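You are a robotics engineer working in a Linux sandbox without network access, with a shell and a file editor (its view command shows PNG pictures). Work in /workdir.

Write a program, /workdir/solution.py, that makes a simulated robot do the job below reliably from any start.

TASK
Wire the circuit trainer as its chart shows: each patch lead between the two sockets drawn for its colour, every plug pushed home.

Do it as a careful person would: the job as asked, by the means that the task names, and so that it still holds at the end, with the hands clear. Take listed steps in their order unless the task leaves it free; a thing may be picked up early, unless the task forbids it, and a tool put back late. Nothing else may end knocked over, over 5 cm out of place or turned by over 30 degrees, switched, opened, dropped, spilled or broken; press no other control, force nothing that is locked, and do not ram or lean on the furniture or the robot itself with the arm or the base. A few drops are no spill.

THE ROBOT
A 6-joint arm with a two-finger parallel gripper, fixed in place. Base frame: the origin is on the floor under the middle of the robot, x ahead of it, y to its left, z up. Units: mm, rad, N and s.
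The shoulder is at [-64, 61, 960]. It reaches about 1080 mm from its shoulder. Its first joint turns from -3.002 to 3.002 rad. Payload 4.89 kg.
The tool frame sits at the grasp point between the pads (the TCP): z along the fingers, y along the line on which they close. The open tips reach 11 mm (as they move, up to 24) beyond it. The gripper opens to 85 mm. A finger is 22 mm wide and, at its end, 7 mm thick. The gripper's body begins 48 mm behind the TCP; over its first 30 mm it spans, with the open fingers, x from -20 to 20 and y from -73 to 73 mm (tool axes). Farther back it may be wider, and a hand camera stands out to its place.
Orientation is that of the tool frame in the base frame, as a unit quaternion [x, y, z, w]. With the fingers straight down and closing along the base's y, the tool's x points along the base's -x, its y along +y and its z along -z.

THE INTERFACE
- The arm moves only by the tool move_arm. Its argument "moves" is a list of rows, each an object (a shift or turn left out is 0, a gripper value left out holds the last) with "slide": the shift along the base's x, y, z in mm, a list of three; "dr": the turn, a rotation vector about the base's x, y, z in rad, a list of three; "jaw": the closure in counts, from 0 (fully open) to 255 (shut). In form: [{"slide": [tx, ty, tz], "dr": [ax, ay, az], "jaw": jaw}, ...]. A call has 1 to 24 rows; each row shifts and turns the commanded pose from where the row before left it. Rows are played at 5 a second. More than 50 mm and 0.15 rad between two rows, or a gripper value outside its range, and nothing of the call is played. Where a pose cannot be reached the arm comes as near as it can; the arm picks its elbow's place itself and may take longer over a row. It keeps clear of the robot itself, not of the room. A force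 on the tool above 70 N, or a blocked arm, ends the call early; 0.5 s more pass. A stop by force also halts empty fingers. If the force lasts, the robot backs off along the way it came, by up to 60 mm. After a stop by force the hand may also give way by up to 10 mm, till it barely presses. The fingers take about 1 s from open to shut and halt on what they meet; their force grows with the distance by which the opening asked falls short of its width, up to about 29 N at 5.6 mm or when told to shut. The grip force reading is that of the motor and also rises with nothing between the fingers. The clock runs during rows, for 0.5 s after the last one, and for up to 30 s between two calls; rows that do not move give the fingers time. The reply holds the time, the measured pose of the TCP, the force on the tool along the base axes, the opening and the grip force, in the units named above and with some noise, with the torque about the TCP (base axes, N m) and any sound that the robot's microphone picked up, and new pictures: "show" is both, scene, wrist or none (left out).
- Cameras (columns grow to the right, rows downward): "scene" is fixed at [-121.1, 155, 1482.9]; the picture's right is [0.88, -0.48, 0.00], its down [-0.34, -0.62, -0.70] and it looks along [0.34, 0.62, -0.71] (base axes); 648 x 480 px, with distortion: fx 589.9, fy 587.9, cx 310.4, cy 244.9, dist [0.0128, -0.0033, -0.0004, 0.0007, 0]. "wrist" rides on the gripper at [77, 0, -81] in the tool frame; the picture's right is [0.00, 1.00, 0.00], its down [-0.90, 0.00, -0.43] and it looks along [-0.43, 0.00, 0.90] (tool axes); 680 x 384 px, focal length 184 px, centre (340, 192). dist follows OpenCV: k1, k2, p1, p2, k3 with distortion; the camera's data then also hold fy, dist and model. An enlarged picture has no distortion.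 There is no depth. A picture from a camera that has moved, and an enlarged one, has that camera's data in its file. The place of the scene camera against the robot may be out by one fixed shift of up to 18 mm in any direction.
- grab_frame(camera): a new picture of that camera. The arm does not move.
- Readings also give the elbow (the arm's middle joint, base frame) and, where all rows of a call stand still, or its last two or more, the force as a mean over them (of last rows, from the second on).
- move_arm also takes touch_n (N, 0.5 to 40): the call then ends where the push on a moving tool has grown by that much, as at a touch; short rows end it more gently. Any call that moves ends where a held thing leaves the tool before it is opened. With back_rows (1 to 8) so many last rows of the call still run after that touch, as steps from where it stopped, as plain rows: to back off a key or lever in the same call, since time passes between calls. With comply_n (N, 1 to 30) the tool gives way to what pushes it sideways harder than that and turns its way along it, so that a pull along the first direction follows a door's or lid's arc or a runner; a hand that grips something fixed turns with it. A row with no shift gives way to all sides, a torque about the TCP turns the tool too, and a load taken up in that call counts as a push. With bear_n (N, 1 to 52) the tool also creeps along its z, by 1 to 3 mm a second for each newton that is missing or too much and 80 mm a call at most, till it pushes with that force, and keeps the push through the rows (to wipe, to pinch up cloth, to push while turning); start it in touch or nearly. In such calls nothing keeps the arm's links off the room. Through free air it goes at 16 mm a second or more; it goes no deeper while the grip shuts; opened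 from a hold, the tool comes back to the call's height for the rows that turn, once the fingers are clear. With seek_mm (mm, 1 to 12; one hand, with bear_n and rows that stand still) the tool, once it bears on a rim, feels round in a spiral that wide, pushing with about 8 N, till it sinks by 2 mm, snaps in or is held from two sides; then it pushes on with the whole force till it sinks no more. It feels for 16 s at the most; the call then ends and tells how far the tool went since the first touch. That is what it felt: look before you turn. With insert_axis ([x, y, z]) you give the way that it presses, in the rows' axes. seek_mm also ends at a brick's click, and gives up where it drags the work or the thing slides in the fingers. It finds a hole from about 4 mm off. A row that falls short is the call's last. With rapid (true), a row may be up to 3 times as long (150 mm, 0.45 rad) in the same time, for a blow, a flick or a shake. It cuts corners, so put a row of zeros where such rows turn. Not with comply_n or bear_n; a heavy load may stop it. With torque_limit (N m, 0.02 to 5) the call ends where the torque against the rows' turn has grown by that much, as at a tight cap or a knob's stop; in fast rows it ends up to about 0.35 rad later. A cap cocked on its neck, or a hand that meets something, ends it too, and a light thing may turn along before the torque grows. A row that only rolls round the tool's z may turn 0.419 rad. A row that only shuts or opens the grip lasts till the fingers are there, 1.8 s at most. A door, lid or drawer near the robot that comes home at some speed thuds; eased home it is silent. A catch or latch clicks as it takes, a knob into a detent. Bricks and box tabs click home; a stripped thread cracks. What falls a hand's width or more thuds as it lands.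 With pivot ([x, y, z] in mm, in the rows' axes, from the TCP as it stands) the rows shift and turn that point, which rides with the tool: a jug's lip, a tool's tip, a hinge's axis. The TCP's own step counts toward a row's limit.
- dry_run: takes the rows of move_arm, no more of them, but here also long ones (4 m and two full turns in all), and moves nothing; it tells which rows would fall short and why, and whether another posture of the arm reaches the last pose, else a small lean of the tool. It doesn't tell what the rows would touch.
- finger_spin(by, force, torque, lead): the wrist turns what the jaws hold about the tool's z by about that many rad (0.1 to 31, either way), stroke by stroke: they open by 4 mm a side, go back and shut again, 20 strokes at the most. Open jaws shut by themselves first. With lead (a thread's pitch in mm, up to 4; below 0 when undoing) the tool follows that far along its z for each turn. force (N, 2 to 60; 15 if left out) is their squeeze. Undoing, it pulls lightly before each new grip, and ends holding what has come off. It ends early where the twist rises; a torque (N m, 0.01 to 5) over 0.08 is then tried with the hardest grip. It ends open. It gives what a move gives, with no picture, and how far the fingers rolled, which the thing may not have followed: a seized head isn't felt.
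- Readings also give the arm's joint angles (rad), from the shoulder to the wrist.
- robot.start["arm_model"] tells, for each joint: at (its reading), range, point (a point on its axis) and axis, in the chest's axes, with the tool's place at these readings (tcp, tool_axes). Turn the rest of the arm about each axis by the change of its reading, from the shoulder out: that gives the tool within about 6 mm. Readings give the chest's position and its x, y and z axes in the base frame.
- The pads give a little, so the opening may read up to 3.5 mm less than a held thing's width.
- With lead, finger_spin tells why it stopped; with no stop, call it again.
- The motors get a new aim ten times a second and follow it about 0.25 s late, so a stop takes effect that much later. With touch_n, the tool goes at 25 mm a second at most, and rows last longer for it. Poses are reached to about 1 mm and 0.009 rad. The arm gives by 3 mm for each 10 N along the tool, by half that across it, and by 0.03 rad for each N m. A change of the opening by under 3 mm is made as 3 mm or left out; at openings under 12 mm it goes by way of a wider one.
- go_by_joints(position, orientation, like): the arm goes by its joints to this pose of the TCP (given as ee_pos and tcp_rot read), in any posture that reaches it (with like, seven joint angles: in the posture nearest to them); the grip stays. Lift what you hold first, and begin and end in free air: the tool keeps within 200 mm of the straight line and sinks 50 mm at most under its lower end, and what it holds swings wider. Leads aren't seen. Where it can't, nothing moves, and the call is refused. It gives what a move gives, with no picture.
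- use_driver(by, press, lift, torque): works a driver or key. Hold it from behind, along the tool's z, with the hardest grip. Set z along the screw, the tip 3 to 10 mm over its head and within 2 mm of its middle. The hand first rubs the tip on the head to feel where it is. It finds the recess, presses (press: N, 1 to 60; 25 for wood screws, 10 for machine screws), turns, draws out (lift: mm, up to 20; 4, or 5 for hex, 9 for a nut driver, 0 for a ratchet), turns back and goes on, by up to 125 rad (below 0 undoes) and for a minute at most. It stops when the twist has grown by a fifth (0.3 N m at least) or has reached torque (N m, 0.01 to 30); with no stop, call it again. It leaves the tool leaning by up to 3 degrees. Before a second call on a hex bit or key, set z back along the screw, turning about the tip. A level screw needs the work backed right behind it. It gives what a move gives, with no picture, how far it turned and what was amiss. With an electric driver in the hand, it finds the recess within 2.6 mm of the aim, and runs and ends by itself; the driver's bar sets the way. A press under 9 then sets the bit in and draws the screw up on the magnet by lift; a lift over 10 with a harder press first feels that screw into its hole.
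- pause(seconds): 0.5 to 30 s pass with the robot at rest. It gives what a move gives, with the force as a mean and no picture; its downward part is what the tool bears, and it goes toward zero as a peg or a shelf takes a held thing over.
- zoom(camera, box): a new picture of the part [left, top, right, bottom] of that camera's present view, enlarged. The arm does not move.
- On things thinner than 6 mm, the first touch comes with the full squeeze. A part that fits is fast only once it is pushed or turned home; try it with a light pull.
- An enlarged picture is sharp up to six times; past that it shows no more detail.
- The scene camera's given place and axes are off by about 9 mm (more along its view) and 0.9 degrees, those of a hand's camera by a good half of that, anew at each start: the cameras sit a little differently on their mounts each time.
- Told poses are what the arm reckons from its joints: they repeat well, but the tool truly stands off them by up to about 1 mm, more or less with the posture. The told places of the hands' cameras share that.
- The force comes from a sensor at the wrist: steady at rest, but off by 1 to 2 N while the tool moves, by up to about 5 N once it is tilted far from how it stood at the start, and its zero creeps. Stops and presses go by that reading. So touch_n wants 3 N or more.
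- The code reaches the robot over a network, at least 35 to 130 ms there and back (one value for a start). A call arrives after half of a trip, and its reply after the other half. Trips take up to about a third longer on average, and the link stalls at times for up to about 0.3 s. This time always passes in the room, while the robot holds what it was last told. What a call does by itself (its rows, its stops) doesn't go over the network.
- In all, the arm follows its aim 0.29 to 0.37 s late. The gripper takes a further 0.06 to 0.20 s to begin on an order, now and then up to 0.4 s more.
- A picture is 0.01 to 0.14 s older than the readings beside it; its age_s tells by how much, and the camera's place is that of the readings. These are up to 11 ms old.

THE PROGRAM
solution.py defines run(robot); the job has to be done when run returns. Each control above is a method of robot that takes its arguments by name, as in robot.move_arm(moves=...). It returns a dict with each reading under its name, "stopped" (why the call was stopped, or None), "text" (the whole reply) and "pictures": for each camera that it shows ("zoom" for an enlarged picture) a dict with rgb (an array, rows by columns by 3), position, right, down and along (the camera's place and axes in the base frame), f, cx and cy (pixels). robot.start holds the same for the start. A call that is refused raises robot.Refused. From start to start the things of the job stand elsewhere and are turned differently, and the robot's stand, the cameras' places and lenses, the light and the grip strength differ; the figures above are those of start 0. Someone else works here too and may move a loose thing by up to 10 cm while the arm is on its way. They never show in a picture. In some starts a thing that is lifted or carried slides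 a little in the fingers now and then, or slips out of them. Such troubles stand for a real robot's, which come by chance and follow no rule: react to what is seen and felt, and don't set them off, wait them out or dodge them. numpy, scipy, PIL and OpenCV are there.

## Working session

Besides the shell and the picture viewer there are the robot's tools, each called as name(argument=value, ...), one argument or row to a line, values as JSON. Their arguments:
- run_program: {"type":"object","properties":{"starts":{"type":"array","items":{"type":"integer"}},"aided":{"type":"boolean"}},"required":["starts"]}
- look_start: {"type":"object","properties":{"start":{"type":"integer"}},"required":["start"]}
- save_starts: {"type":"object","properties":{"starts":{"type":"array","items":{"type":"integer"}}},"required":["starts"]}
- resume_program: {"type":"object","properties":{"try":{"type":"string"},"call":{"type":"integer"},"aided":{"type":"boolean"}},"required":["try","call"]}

Start 0 reads:
time_s: 0.0
ee_pos: [146.7, 482.1, 1071.7]
tcp_rot: [0.0, 1.0, 0.0, 0.0]
force: [0.0, 0.0, 0.0]
torque: [0.0, 0.0, 0.0]
width: 85.1
grasp_force: 0.0
joint angles: [1.115, -0.035, 0.0, 1.787, 1.754, 1.571, 1.115]
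elbow: [46.9, -9.9, 1385.1]
chest position: [-0.1, -0.1, 960.0]
chest axes: [[1.0, 0.0, 0.0], [0.0, 1.0, 0.0], [0.0, 0.0, 1.0]]
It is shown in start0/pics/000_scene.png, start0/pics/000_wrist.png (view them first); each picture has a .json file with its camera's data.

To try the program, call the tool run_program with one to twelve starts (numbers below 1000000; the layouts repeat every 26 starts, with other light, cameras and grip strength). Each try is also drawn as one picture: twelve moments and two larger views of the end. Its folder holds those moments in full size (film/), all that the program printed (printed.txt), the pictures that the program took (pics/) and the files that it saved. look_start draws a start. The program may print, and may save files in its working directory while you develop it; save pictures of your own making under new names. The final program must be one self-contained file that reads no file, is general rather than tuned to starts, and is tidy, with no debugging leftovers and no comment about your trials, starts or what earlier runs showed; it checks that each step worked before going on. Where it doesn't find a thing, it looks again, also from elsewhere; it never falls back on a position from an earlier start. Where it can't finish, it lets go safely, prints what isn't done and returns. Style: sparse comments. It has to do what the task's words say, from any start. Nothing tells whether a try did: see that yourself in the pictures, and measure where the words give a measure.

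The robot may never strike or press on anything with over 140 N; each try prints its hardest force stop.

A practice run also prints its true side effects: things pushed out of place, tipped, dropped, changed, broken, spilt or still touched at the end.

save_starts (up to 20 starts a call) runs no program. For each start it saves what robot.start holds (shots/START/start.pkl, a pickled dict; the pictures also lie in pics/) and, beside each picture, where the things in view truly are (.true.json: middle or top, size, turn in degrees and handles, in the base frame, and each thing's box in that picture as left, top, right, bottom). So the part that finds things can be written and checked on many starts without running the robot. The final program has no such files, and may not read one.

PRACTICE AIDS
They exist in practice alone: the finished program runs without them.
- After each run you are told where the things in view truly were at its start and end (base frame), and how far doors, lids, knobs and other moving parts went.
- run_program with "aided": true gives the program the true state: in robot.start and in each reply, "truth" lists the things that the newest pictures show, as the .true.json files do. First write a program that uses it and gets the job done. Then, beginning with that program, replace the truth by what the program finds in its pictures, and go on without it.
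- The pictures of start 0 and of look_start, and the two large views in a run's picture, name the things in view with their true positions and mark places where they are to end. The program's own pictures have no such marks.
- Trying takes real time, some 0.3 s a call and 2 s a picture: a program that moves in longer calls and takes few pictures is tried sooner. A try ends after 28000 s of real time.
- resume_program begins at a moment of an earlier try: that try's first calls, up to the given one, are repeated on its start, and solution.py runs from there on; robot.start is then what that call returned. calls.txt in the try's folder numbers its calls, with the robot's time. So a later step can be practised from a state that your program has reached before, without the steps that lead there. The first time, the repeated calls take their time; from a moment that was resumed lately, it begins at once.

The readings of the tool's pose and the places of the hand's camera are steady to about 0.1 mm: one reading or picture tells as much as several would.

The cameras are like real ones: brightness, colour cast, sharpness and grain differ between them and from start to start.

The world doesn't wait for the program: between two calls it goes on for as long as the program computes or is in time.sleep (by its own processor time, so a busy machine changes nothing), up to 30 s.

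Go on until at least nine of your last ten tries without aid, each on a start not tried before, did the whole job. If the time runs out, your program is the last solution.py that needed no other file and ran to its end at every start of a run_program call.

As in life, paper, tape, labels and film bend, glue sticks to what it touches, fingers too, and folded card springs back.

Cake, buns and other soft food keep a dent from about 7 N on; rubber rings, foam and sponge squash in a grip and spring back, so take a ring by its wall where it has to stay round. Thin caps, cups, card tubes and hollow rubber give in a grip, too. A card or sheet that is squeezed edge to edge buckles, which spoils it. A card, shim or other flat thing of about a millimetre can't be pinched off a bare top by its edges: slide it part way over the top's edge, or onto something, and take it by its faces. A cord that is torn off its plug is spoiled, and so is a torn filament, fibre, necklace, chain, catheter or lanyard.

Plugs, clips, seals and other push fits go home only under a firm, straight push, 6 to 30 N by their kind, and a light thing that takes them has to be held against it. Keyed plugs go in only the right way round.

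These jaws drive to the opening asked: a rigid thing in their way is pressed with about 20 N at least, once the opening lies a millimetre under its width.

```bash
cd /workdir; ls -laR . | head -50; cat start0/pics/*.json; nproc; free -g; python3 -c "import cv2, scipy, numpy; print(cv2.__version__, scipy.__version__, numpy.__version__)"; pip list 2>/dev/null
```

```text
.:
total 16
drwxr-xr-x  4 agent agent 4096 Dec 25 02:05 .
drwxr-xr-x 22 root  root  4096 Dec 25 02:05 ..
drwxr-xr-x  2 agent agent 4096 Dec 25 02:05 pics
drwxr-xr-x  3 agent agent 4096 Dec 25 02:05 start0

./pics:
total 8
drwxr-xr-x 2 agent agent 4096 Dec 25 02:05 .
drwxr-xr-x 4 agent agent 4096 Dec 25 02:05 ..

./start0:
total 12
drwxr-xr-x 3 agent agent 4096 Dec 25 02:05 .
drwxr-xr-x 4 agent agent 4096 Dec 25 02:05 ..
drwxr-xr-x 2 agent agent 4096 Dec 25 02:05 pics

./start0/pics:
total 948
drwxr-xr-x 2 agent agent   4096 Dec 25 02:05 .
drwxr-xr-x 3 agent agent   4096 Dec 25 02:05 ..
-rw-r--r-- 1 agent agent    275 Jan  1  1970 000_scene.json
-rw-r--r-- 1 agent agent 528713 Jan  1  1970 000_scene.png
-rw-r--r-- 1 agent agent    192 Jan  1  1970 000_wrist.json
-rw-r--r-- 1 agent agent 419840 Jan  1  1970 000_wrist.png
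{"position": [-121.1, 155.0, 1482.9], "right": [0.8798, -0.4754, 0.0], "down": [-0.3373, -0.6243, -0.7046], "along": [0.335, 0.6199, -0.7096], "f": 589.9, "cx": 310.4, "cy": 244.9, "fy": 587.9, "dist": [0.0128, -0.0033, -0.0004, 0.0007, 0], "model": "radial", "age_s": 0.027}{"position": [69.8, 481.3, 1153.6], "right": [-0.0002, 1.0, 0.001], "down": [0.9022, -0.0003, 0.4313], "along": [0.4313, 0.0009, -0.9022], "f": 184.3, "cx": 340.0, "cy": 192.0, "age_s": 0.039}2
               total        used        free      shared  buff/cache   available
Mem:               3           0           3           0           0           3
Swap:              0           0           0
4.12.0 1.16.1 2.3.5
```

View /workdir/start0/pics/000_scene.png

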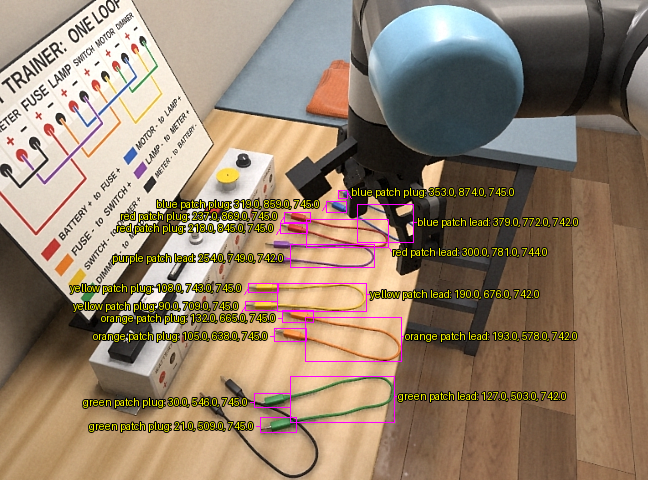

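View /workdir/start0/pics/000_wrist.png

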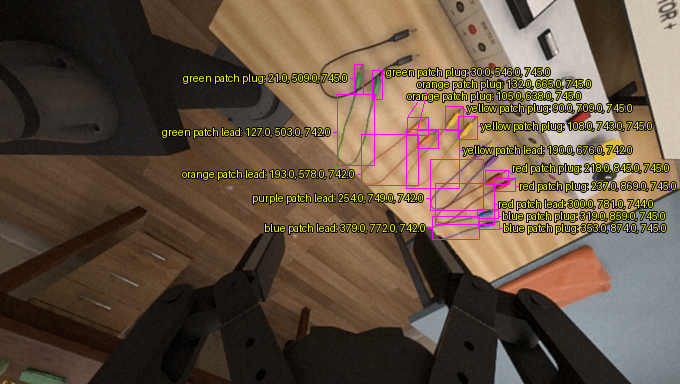

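save_starts(
  starts=[0,1,2,3,4,5,6,7,8,9,10,11,12],
)

```text
shots/0: start.pkl, pics/000_scene.true.json, pics/000_wrist.true.json
shots/1: start.pkl, pics/000_scene.true.json, pics/000_wrist.true.json
shots/2: start.pkl, pics/000_scene.true.json, pics/000_wrist.true.json
shots/3: start.pkl, pics/000_scene.true.json, pics/000_wrist.true.json
shots/4: start.pkl, pics/000_scene.true.json, pics/000_wrist.true.json
shots/5: start.pkl, pics/000_scene.true.json, pics/000_wrist.true.json
shots/6: start.pkl, pics/000_scene.true.json, pics/000_wrist.true.json
shots/7: start.pkl, pics/000_scene.true.json, pics/000_wrist.true.json
shots/8: start.pkl, pics/000_scene.true.json, pics/000_wrist.true.json
shots/9: start.pkl, pics/000_scene.true.json, pics/000_wrist.true.json
shots/10: start.pkl, pics/000_scene.true.json, pics/000_wrist.true.json
shots/11: start.pkl, pics/000_scene.true.json, pics/000_wrist.true.json
shots/12: start.pkl, pics/000_scene.true.json, pics/000_wrist.true.json
```

look_start(
  start=1,
)

```text
time_s: 0.0
ee_pos: [-314.1, 464.0, 1109.1]
tcp_rot: [0.0, 1.0, 0.0, 0.0]
force: [0.0, 0.0, 0.0]
torque: [0.0, 0.0, 0.0]
width: 85.2
grasp_force: 0.1
joint angles: [2.023, 0.211, 0.0, 1.421, 1.634, 1.571, 2.023]
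elbow: [15.0, 77.0, 1375.1]
chest position: [0.0, 0.1, 960.1]
chest axes: [[1.0, 0.0002, 0.0], [-0.0002, 1.0, 0.0], [0.0, 0.0, 1.0]]
pictures: runs/002_start1/pics/000_scene.png, runs/002_start1/pics/000_wrist.png
```

```bash
cd /workdir; cat shots/0/pics/000_scene.true.json; echo; cat shots/0/pics/000_wrist.true.json; echo; python3 -c "
import pickle
d=pickle.load(open('shots/0/start.pkl','rb'))
for k,v in d.items():
    if k=='pictures':
        for c,p in v.items(): print(c,{a:(b if a!='rgb' else b.shape) for a,b in p.items()})
    else: print(k,v)
"; ls shots/0/pics
```

```text
{"time_s": 0.0, "things": [{"name": "red patch lead", "centre": [300.0, 781.0, 744.0], "corners": [[336.0, 727.0, 744.0], [356.0, 750.0, 742.0], [255.0, 848.0, 745.0], [236.0, 824.0, 745.0]], "top_z": 746.0, "box": [306, 219, 388, 247]}, {"name": "red patch plug", "centre": [218.0, 845.0, 745.0], "size": [11.0, 11.0, 41.0], "yaw": 42.0, "tilt": 90, "foot_top_z": [740.0, 751.0], "box": [280, 223, 307, 233]}, {"name": "red patch plug", "centre": [237.0, 869.0, 745.0], "size": [11.0, 11.0, 41.0], "yaw": 40.0, "tilt": 90, "foot_top_z": [740.0, 751.0], "box": [284, 212, 310, 222]}, {"name": "orange patch lead", "centre": [193.0, 578.0, 742.0], "corners": [[224.0, 525.0, 742.0], [245.0, 548.0, 742.0], [152.0, 646.0, 745.0], [125.0, 618.0, 745.0]], "top_z": 745.0, "box": [305, 317, 401, 361]}, {"name": "orange patch plug", "centre": [105.0, 638.0, 745.0], "size": [11.0, 11.0, 41.0], "yaw": 45.0, "tilt": 90, "foot_top_z": [740.0, 751.0], "box": [274, 328, 306, 341]}, {"name": "orange patch plug", "centre": [132.0, 665.0, 745.0], "size": [11.0, 11.0, 41.0], "yaw": 45.0, "tilt": 90, "foot_top_z": [740.0, 751.0], "box": [282, 310, 313, 322]}, {"name": "yellow patch lead", "centre": [190.0, 676.0, 742.0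], "corners": [[235.0, 634.0, 742.0], [248.0, 662.0, 742.0], [132.0, 730.0, 745.0], [114.0, 696.0, 745.0]], "top_z": 745.0, "box": [277, 283, 366, 311]}, {"name": "yellow patch plug", "centre": [90.0, 709.0, 745.0], "size": [11.0, 11.0, 41.0], "yaw": 62.0, "tilt": 90, "foot_top_z": [740.0, 751.0], "box": [245, 301, 277, 310]}, {"name": "yellow patch plug", "centre": [108.0, 743.0, 745.0], "size": [11.0, 11.0, 41.0], "yaw": 62.0, "tilt": 90, "foot_top_z": [740.0, 751.0], "box": [248, 283, 278, 292]}, {"name": "green patch lead", "centre": [127.0, 503.0, 742.0], "corners": [[182.0, 470.0, 742.0], [194.0, 498.0, 742.0], [57.0, 539.0, 745.0], [48.0, 502.0, 745.0]], "top_z": 745.0, "box": [290, 376, 394, 422]}, {"name": "green patch plug", "centre": [21.0, 509.0, 745.0], "size": [11.0, 11.0, 41.0], "yaw": 76.0, "tilt": 90, "foot_top_z": [740.0, 751.0], "box": [260, 417, 296, 432]}, {"name": "green patch plug", "centre": [30.0, 546.0, 745.0], "size": [11.0, 11.0, 41.0], "yaw": 76.0, "tilt": 90, "foot_top_z": [740.0, 751.0], "box": [254, 393, 290, 407]}, {"name": "blue patch lead", "centre": [379.0, 772.0, 742.0], "corners": [[416.0, 721.0, 742.0], [365.0, 849.0, 745.0], [330.0, 834.0, 745.0], [389.0, 712.0, 742.0]], "top_z": 745.0, "box": [357, 204, 413, 242]}, {"name": "blue patch plug", "centre": [319.0, 859.0, 745.0], "size": [11.0, 11.0, 41.0], "yaw": 24.0, "tilt": 90, "foot_top_z": [740.0, 751.0], "box": [326, 201, 346, 212]}, {"name": "blue patch plug", "centre": [353.0, 874.0, 745.0], "size": [11.0, 11.0, 41.0], "yaw": 24.0, "tilt": 90, "foot_top_z": [740.0, 751.0], "box": [338, 190, 347, 198]}, {"name": "purple patch lead", "centre": [254.0, 749.0, 742.0], "corners": [[295.0, 704.0, 742.0], [311.0, 735.0, 742.0], [199.0, 804.0, 745.0], [178.0, 774.0, 745.0]], "top_z":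 745.0, "box": [290, 244, 374, 267]}]}
{"time_s": 0.0, "things": [{"name": "red patch lead", "centre": [300.0, 781.0, 744.0], "corners": [[336.0, 727.0, 744.0], [356.0, 750.0, 742.0], [255.0, 848.0, 745.0], [236.0, 824.0, 745.0]], "top_z": 746.0, "box": [435, 183, 494, 224]}, {"name": "red patch plug", "centre": [218.0, 845.0, 745.0], "size": [11.0, 11.0, 41.0], "yaw": 42.0, "tilt": 90, "foot_top_z": [740.0, 751.0], "box": [485, 170, 508, 184]}, {"name": "red patch plug", "centre": [237.0, 869.0, 745.0], "size": [11.0, 11.0, 41.0], "yaw": 40.0, "tilt": 90, "foot_top_z": [740.0, 751.0], "box": [493, 178, 515, 191]}, {"name": "orange patch lead", "centre": [193.0, 578.0, 742.0], "corners": [[224.0, 525.0, 742.0], [245.0, 548.0, 742.0], [152.0, 646.0, 745.0], [125.0, 618.0, 745.0]], "top_z": 745.0, "box": [361, 134, 418, 185]}, {"name": "orange patch plug", "centre": [105.0, 638.0, 745.0], "size": [11.0, 11.0, 41.0], "yaw": 45.0, "tilt": 90, "foot_top_z": [740.0, 751.0], "box": [407, 117, 428, 135]}, {"name": "orange patch plug", "centre": [132.0, 665.0, 745.0], "size": [11.0, 11.0, 41.0], "yaw": 45.0, "tilt": 90, "foot_top_z": [740.0, 751.0], "box": [417, 130, 438, 148]}, {"name": "yellow patch lead", "centre": [190.0, 676.0, 742.0], "corners": [[235.0, 634.0, 742.0], [248.0, 662.0, 742.0], [132.0, 730.0, 745.0], [114.0, 696.0, 745.0]], "top_z": 745.0, "box": [406, 129, 459, 188]}, {"name": "yellow patch plug", "centre": [90.0, 709.0, 745.0], "size": [11.0, 11.0, 41.0], "yaw": 62.0, "tilt": 90, "foot_top_z": [740.0, 751.0], "box": [445, 106, 463, 130]}, {"name": "yellow patch plug", "centre": [108.0, 743.0, 745.0], "size": [11.0, 11.0, 41.0], "yaw": 62.0, "tilt": 90, "foot_top_z": [740.0, 751.0], "box": [458, 116, 477, 139]}, {"name": "green patch lead", "centre": [127.0,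 503.0, 742.0], "corners": [[182.0, 470.0, 742.0], [194.0, 498.0, 742.0], [57.0, 539.0, 745.0], [48.0, 502.0, 745.0]], "top_z": 745.0, "box": [337, 94, 374, 165]}, {"name": "green patch plug", "centre": [21.0, 509.0, 745.0], "size": [11.0, 11.0, 41.0], "yaw": 76.0, "tilt": 90, "foot_top_z": [740.0, 751.0], "box": [354, 64, 363, 94]}, {"name": "green patch plug", "centre": [30.0, 546.0, 745.0], "size": [11.0, 11.0, 41.0], "yaw": 76.0, "tilt": 90, "foot_top_z": [740.0, 751.0], "box": [372, 70, 382, 99]}, {"name": "blue patch lead", "centre": [379.0, 772.0, 742.0], "corners": [[416.0, 721.0, 742.0], [365.0, 849.0, 745.0], [330.0, 834.0, 745.0], [389.0, 712.0, 742.0]], "top_z": 745.0, "box": [432, 216, 479, 239]}, {"name": "blue patch plug", "centre": [319.0, 859.0, 745.0], "size": [11.0, 11.0, 41.0], "yaw": 24.0, "tilt": 90, "foot_top_z": [740.0, 751.0], "box": [477, 209, 498, 218]}, {"name": "blue patch plug", "centre": [353.0, 874.0, 745.0], "size": [11.0, 11.0, 41.0], "yaw": 24.0, "tilt": 90, "foot_top_z": [740.0, 751.0], "box": [478, 221, 499, 229]}, {"name": "purple patch lead", "centre": [254.0, 749.0, 742.0], "corners": [[295.0, 704.0, 742.0], [311.0, 735.0, 742.0], [199.0, 804.0, 745.0], [178.0, 774.0, 745.0]], "top_z": 745.0, "box": [430, 159, 483, 210]}]}
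stopped None
text time_s: 0.0
ee_pos: [146.7, 482.1, 1071.7]
tcp_rot: [0.0, 1.0, 0.0, 0.0]
force: [0.0, 0.0, 0.0]
torque: [0.0, 0.0, 0.0]
width: 85.1
grasp_force: 0.0
joint angles: [1.115, -0.035, 0.0, 1.787, 1.754, 1.571, 1.115]
elbow: [46.9, -9.9, 1385.1]
chest position: [-0.1, -0.1, 960.0]
chest axes: [[1.0, 0.0, 0.0], [0.0, 1.0, 0.0], [0.0, 0.0, 1.0]]
time_s 0.0
ee_pos [146.7, 482.1, 1071.7]
tcp_rot [0.0, 1.0, 0.0, 0.0]
force [0.0, 0.0, 0.0]
torque [0.0, 0.0, 0.0]
width 85.1
grasp_force 0.0
joint angles [1.115, -0.035, 0.0, 1.787, 1.754, 1.571, 1.115]
elbow [46.9, -9.9, 1385.1]
chest position [-0.1, -0.1, 960.0]
chest axes [[1.0, 0.0, 0.0], [0.0, 1.0, 0.0], [0.0, 0.0, 1.0]]
scene {'position': array([-121.1,  155. , 1482.9]), 'right': array([ 0.8798, -0.4754,  0.    ]), 'down': array([-0.3373, -0.6243, -0.7046]), 'along': array([ 0.335 ,  0.6199, -0.7096]), 'f': 589.9, 'cx': 310.4, 'cy': 244.9, 'fy': 587.9, 'dist': array([ 0.0128, -0.0033, -0.0004,  0.0007,  0.    ]), 'model': 'radial', 'age_s': 0.027, 'rgb': (480, 648, 3)}
wrist {'position': array([  69.8,  481.3, 1153.6]), 'right': array([-2.e-04,  1.e+00,  1.e-03]), 'down': array([ 9.022e-01, -3.000e-04,  4.313e-01]), 'along': array([ 4.313e-01,  9.000e-04, -9.022e-01]), 'f': 184.3, 'cx': 340.0, 'cy': 192.0, 'age_s': 0.039, 'rgb': (384, 680, 3)}
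arm_model {'at': [1.11579, -0.03403, 0.0, 1.78739, 1.75406, 1.5708, 1.11596], 'range': [[-2.96706, 2.96706], [-1.65806, 1.95477], [0.0, 0.0], [0.03491, 2.86234], [-1.15192, 4.76475], [-2.96706, 2.96706], [-3.05433, 3.05433]], 'point': [[60.0, 0.0, 0.0], [-64.0, 60.6, 0.0], [-64.0, 60.6, 0.0], [47.4, -9.9, 424.8], [216.7, 336.4, 353.6], [102.7, 392.2, 353.6], [146.6, 482.1, 253.7]], 'axis': [[0.0, 0.0, 1.0], [-0.8983, 0.4394, 0.0], [0.0, 0.0, 0.0], [-0.8983, 0.4394, 0.0], [0.8983, -0.4394, 0.0], [-0.4394, -0.8983, -0.0008], [0.0004, 0.0007, -1.0]], 'slides': [False, False, False, False, False, False, False], 'tcp': [146.7, 482.2, 111.6], 'tool_axes': [[-1.0, 0.0, -0.0004], [0.0, 1.0, 0.0007], [0.0004, 0.0007, -1.0]]}
000_scene.json
000_scene.png
000_scene.true.json
000_wrist.json
000_wrist.png
000_wrist.true.json
```

save_starts(
  starts=[13,14,15,16,17,18,19,20,21,22,23,24,25],
)

```text
shots/13: start.pkl, pics/000_scene.true.json, pics/000_wrist.true.json
shots/14: start.pkl, pics/000_scene.true.json, pics/000_wrist.true.json
shots/15: start.pkl, pics/000_scene.true.json, pics/000_wrist.true.json
shots/16: start.pkl, pics/000_scene.true.json, pics/000_wrist.true.json
shots/17: start.pkl, pics/000_scene.true.json, pics/000_wrist.true.json
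shots/18: start.pkl, pics/000_scene.true.json, pics/000_wrist.true.json
shots/19: start.pkl, pics/000_scene.true.json, pics/000_wrist.true.json
shots/20: start.pkl, pics/000_scene.true.json, pics/000_wrist.true.json
shots/21: start.pkl, pics/000_scene.true.json, pics/000_wrist.true.json
shots/22: start.pkl, pics/000_scene.true.json, pics/000_wrist.true.json
shots/23: start.pkl, pics/000_scene.true.json, pics/000_wrist.true.json
shots/24: start.pkl, pics/000_scene.true.json, pics/000_wrist.true.json
shots/25: start.pkl, pics/000_scene.true.json, pics/000_wrist.true.json
```

View /workdir/runs/002_start1/pics/000_scene.png

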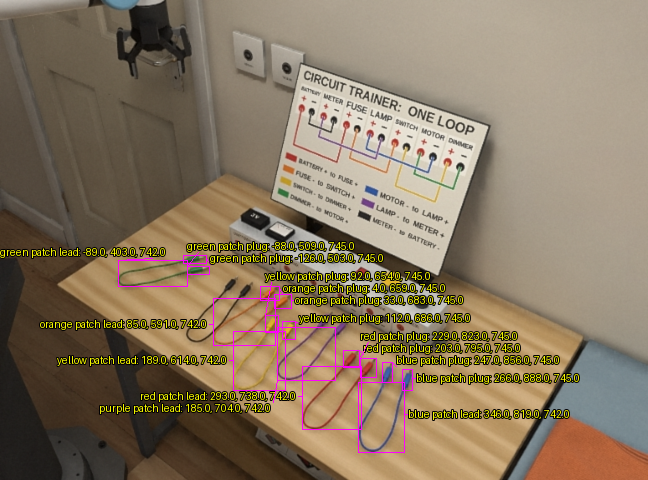

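```bash
cd /workdir; mkdir -p view; python3 -c "
import pickle, cv2, numpy as np
ims=[pickle.load(open(f'shots/{i}/start.pkl','rb'))['pictures']['scene']['rgb'] for i in range(26)]
for k in range(0,26,6):
    g=ims[k:k+6]
    while len(g)<6: g.append(np.zeros_like(ims[0]))
    g=[cv2.putText(cv2.resize(x,(648,480)),str(k+j),(5,25),0,1,(255,0,255),2) for j,x in enumerate(g)]
    cv2.imwrite(f'view/sc{k}.png',np.vstack([np.hstack(g[:3]),np.hstack(g[3:])])[...,::-1])
for i in range(26):
    d=pickle.load(open(f'shots/{i}/start.pkl','rb'))
    s=d['pictures']['scene'];w=d['pictures']['wrist']
    print(i,d['ee_pos'],d['tcp_rot'],d['chest position'],s['position'],s['along'],s['f'],s['rgb'].shape,w['f'],w['rgb'].shape, w.get('dist'))
"
```

```text
0 [146.7, 482.1, 1071.7] [0.0, 1.0, 0.0, 0.0] [-0.1, -0.1, 960.0] [-121.1  155.  1482.9] [ 0.335   0.6199 -0.7096] 589.9 (480, 648, 3) 184.3 (384, 680, 3) None
1 [-314.1, 464.0, 1109.1] [0.0, 1.0, 0.0, 0.0] [0.0, 0.1, 960.1] [1027.8  597.5 1737.6] [-0.7555  0.0994 -0.6475] 662.4 (480, 648, 3) 184.3 (384, 680, 3) None
2 [65.1, 498.4, 1068.7] [0.0, 1.0, 0.0, 0.0] [0.1, 0.1, 960.1] [1161.1   -8.  1881. ] [-0.4787  0.4042 -0.7794] 662.4 (480, 648, 3) 184.3 (384, 680, 3) None
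3 [-38.4, 465.5, 1028.1] [0.0, 1.0, 0.0, -0.001] [0.1, -0.0, 960.1] [ 632.9  678.3 1596.3] [-0.554   0.036  -0.8317] 489.0 (480, 648, 3) 184.3 (384, 680, 3) None
4 [241.7, 438.5, 1035.6] [0.0, 1.0, 0.0, 0.0] [-0.0, 0.0, 960.0] [ -27.8  192.2 1546.8] [ 0.2816  0.5558 -0.7822] 591.4 (480, 648, 3) 184.3 (384, 680, 3) None
5 [553.4, 50.8, 1051.1] [0.0, 1.0, 0.0, 0.0] [-0.2, -0.1, 959.9] [1295.   -74.  1753.2] [-0.5896  0.3622 -0.7219] 662.4 (480, 648, 3) 184.3 (384, 680, 3) None
6 [-36.6, 548.5, 1090.7] [-0.001, 1.0, 0.0, 0.0] [0.1, 0.2, 960.2] [ 785.  1008.2 1377.6] [-0.711  -0.3521 -0.6087] 533.3 (480, 648, 3) 184.3 (384, 680, 3) None
7 [85.6, 459.9, 1108.9] [0.0, 1.0, 0.0, 0.0] [0.0, 0.1, 960.0] [ 903.3  921.5 1395.7] [-0.7391 -0.2828 -0.6114] 532.5 (480, 648, 3) 184.3 (384, 680, 3) None
8 [103.2, 570.5, 1063.0] [0.0, 1.0, 0.0, 0.0] [0.1, -0.0, 960.0] [ 880.3  780.7 1453.8] [-0.759  -0.06   -0.6483] 598.9 (480, 648, 3) 184.3 (384, 680, 3) None
9 [598.2, 94.5, 1036.9] [0.0, 1.0, -0.001, 0.0] [0.0, 0.1, 960.0] [1112.   194.1 1580.3] [-0.5837  0.2671 -0.7668] 615.7 (480, 648, 3) 184.3 (384, 680, 3) None
10 [41.3, 510.3, 1092.1] [0.001, 1.0, 0.001, 0.001] [0.1, -0.1, 960.0] [ 678.   866.2 1578.1] [-0.5588 -0.2188 -0.7999] 574.6 (480, 648, 3) 184.3 (384, 680, 3) None
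11 [229.8, 377.2, 1129.1] [0.0, 1.0, -0.001, -0.001] [-0.0, 0.0, 960.0] [ 762.   781.6 1507.3] [-0.6853 -0.1237 -0.7176] 579.8 (480, 648, 3) 184.3 (384, 680, 3) None
12 [239.0, 508.5, 1080.3] [0.0, 1.0, 0.0, 0.0] [0.0, 0.1, 960.2] [ 748.3  820.5 1535.5] [-0.6409 -0.1349 -0.7557] 559.1 (480, 648, 3) 184.3 (384, 680, 3) None
13 [-273.7, 452.0, 1041.4] [0.0, 1.0, 0.0, 0.0] [0.1, 0.0, 960.0] [ 741.7  944.4 1401.1] [-0.7262 -0.3237 -0.6066] 555.0 (480, 648, 3) 184.3 (384, 680, 3) None
14 [-147.9, 542.9, 1056.1] [-0.001, 1.0, 0.0, 0.0] [-0.2, -0.0, 960.0] [ 824.8  796.8 1434. ] [-0.783  -0.0495 -0.6201] 612.2 (480, 648, 3) 184.3 (384, 680, 3) None
15 [182.8, 428.2, 1062.4] [0.0, 1.0, 0.0, 0.0] [0.0, -0.0, 960.1] [ 857.5  825.7 1413.9] [-0.7891 -0.1578 -0.5937] 641.3 (480, 648, 3) 184.3 (384, 680, 3) None
16 [-148.1, 537.7, 1068.5] [0.0, 1.0, 0.0, 0.0] [0.0, 0.0, 960.0] [ 780.4  983.1 1417.5] [-0.6802 -0.3821 -0.6256] 547.2 (480, 648, 3) 184.3 (384, 680, 3) None
17 [531.1, 178.8, 1063.9] [0.0, 1.0, 0.0, 0.0] [-0.1, -0.1, 959.9] [1148.4  113.9 1870.6] [-0.5148  0.2881 -0.8075] 662.4 (480, 648, 3) 184.3 (384, 680, 3) None
18 [415.7, 397.0, 1055.0] [0.0, 1.0, 0.0, 0.0] [-0.0, 0.1, 960.0] [ 610.6  882.4 1614. ] [-0.5408 -0.2328 -0.8083] 606.4 (480, 648, 3) 184.3 (384, 680, 3) None
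19 [-278.2, 421.0, 1063.6] [-0.001, 1.0, 0.001, 0.0] [0.1, 0.1, 960.1] [1094.1  780.2 1683.5] [-0.786  -0.0328 -0.6174] 662.4 (480, 648, 3) 184.3 (384, 680, 3) None
20 [139.3, 542.9, 1130.0] [0.0, 1.0, 0.0, 0.0] [0.0, 0.0, 960.0] [ 785.8 1004.9 1379.5] [-0.7252 -0.3536 -0.5907] 585.7 (480, 648, 3) 184.3 (384, 680, 3) None
21 [399.6, 249.2, 1089.0] [0.001, 1.0, 0.001, 0.001] [0.1, 0.0, 959.8] [1095.6  202.8 1552.1] [-0.5948  0.2713 -0.7567] 592.6 (480, 648, 3) 184.3 (384, 680, 3) None
22 [-59.9, 491.2, 1091.1] [-0.001, 1.0, 0.0, 0.0] [-0.0, -0.0, 959.9] [ 800.3  738.1 1549.1] [-0.6506 -0.0157 -0.7592] 503.3 (480, 648, 3) 184.3 (384, 680, 3) None
23 [192.5, -532.0, 1133.4] [0.0, 1.0, 0.0, 0.0] [-0.1, 0.1, 959.9] [ 534.5  109.3 1619.6] [-0.1125 -0.5702 -0.8137] 561.8 (480, 648, 3) 184.3 (384, 680, 3) None
24 [-299.8, 473.5, 1065.8] [-0.001, 1.0, 0.002, 0.001] [-0.0, -0.2, 960.1] [ 784.4  805.2 1428.2] [-0.7948 -0.1148 -0.5959] 587.0 (480, 648, 3) 184.3 (384, 680, 3) None
25 [420.7, 310.9, 1073.7] [0.004, 1.0, 0.002, -0.002] [-0.1, -0.1, 959.8] [1124.9  138.1 1516. ] [-0.5783  0.3534 -0.7353] 565.5 (480, 648, 3) 184.3 (384, 680, 3) None
```

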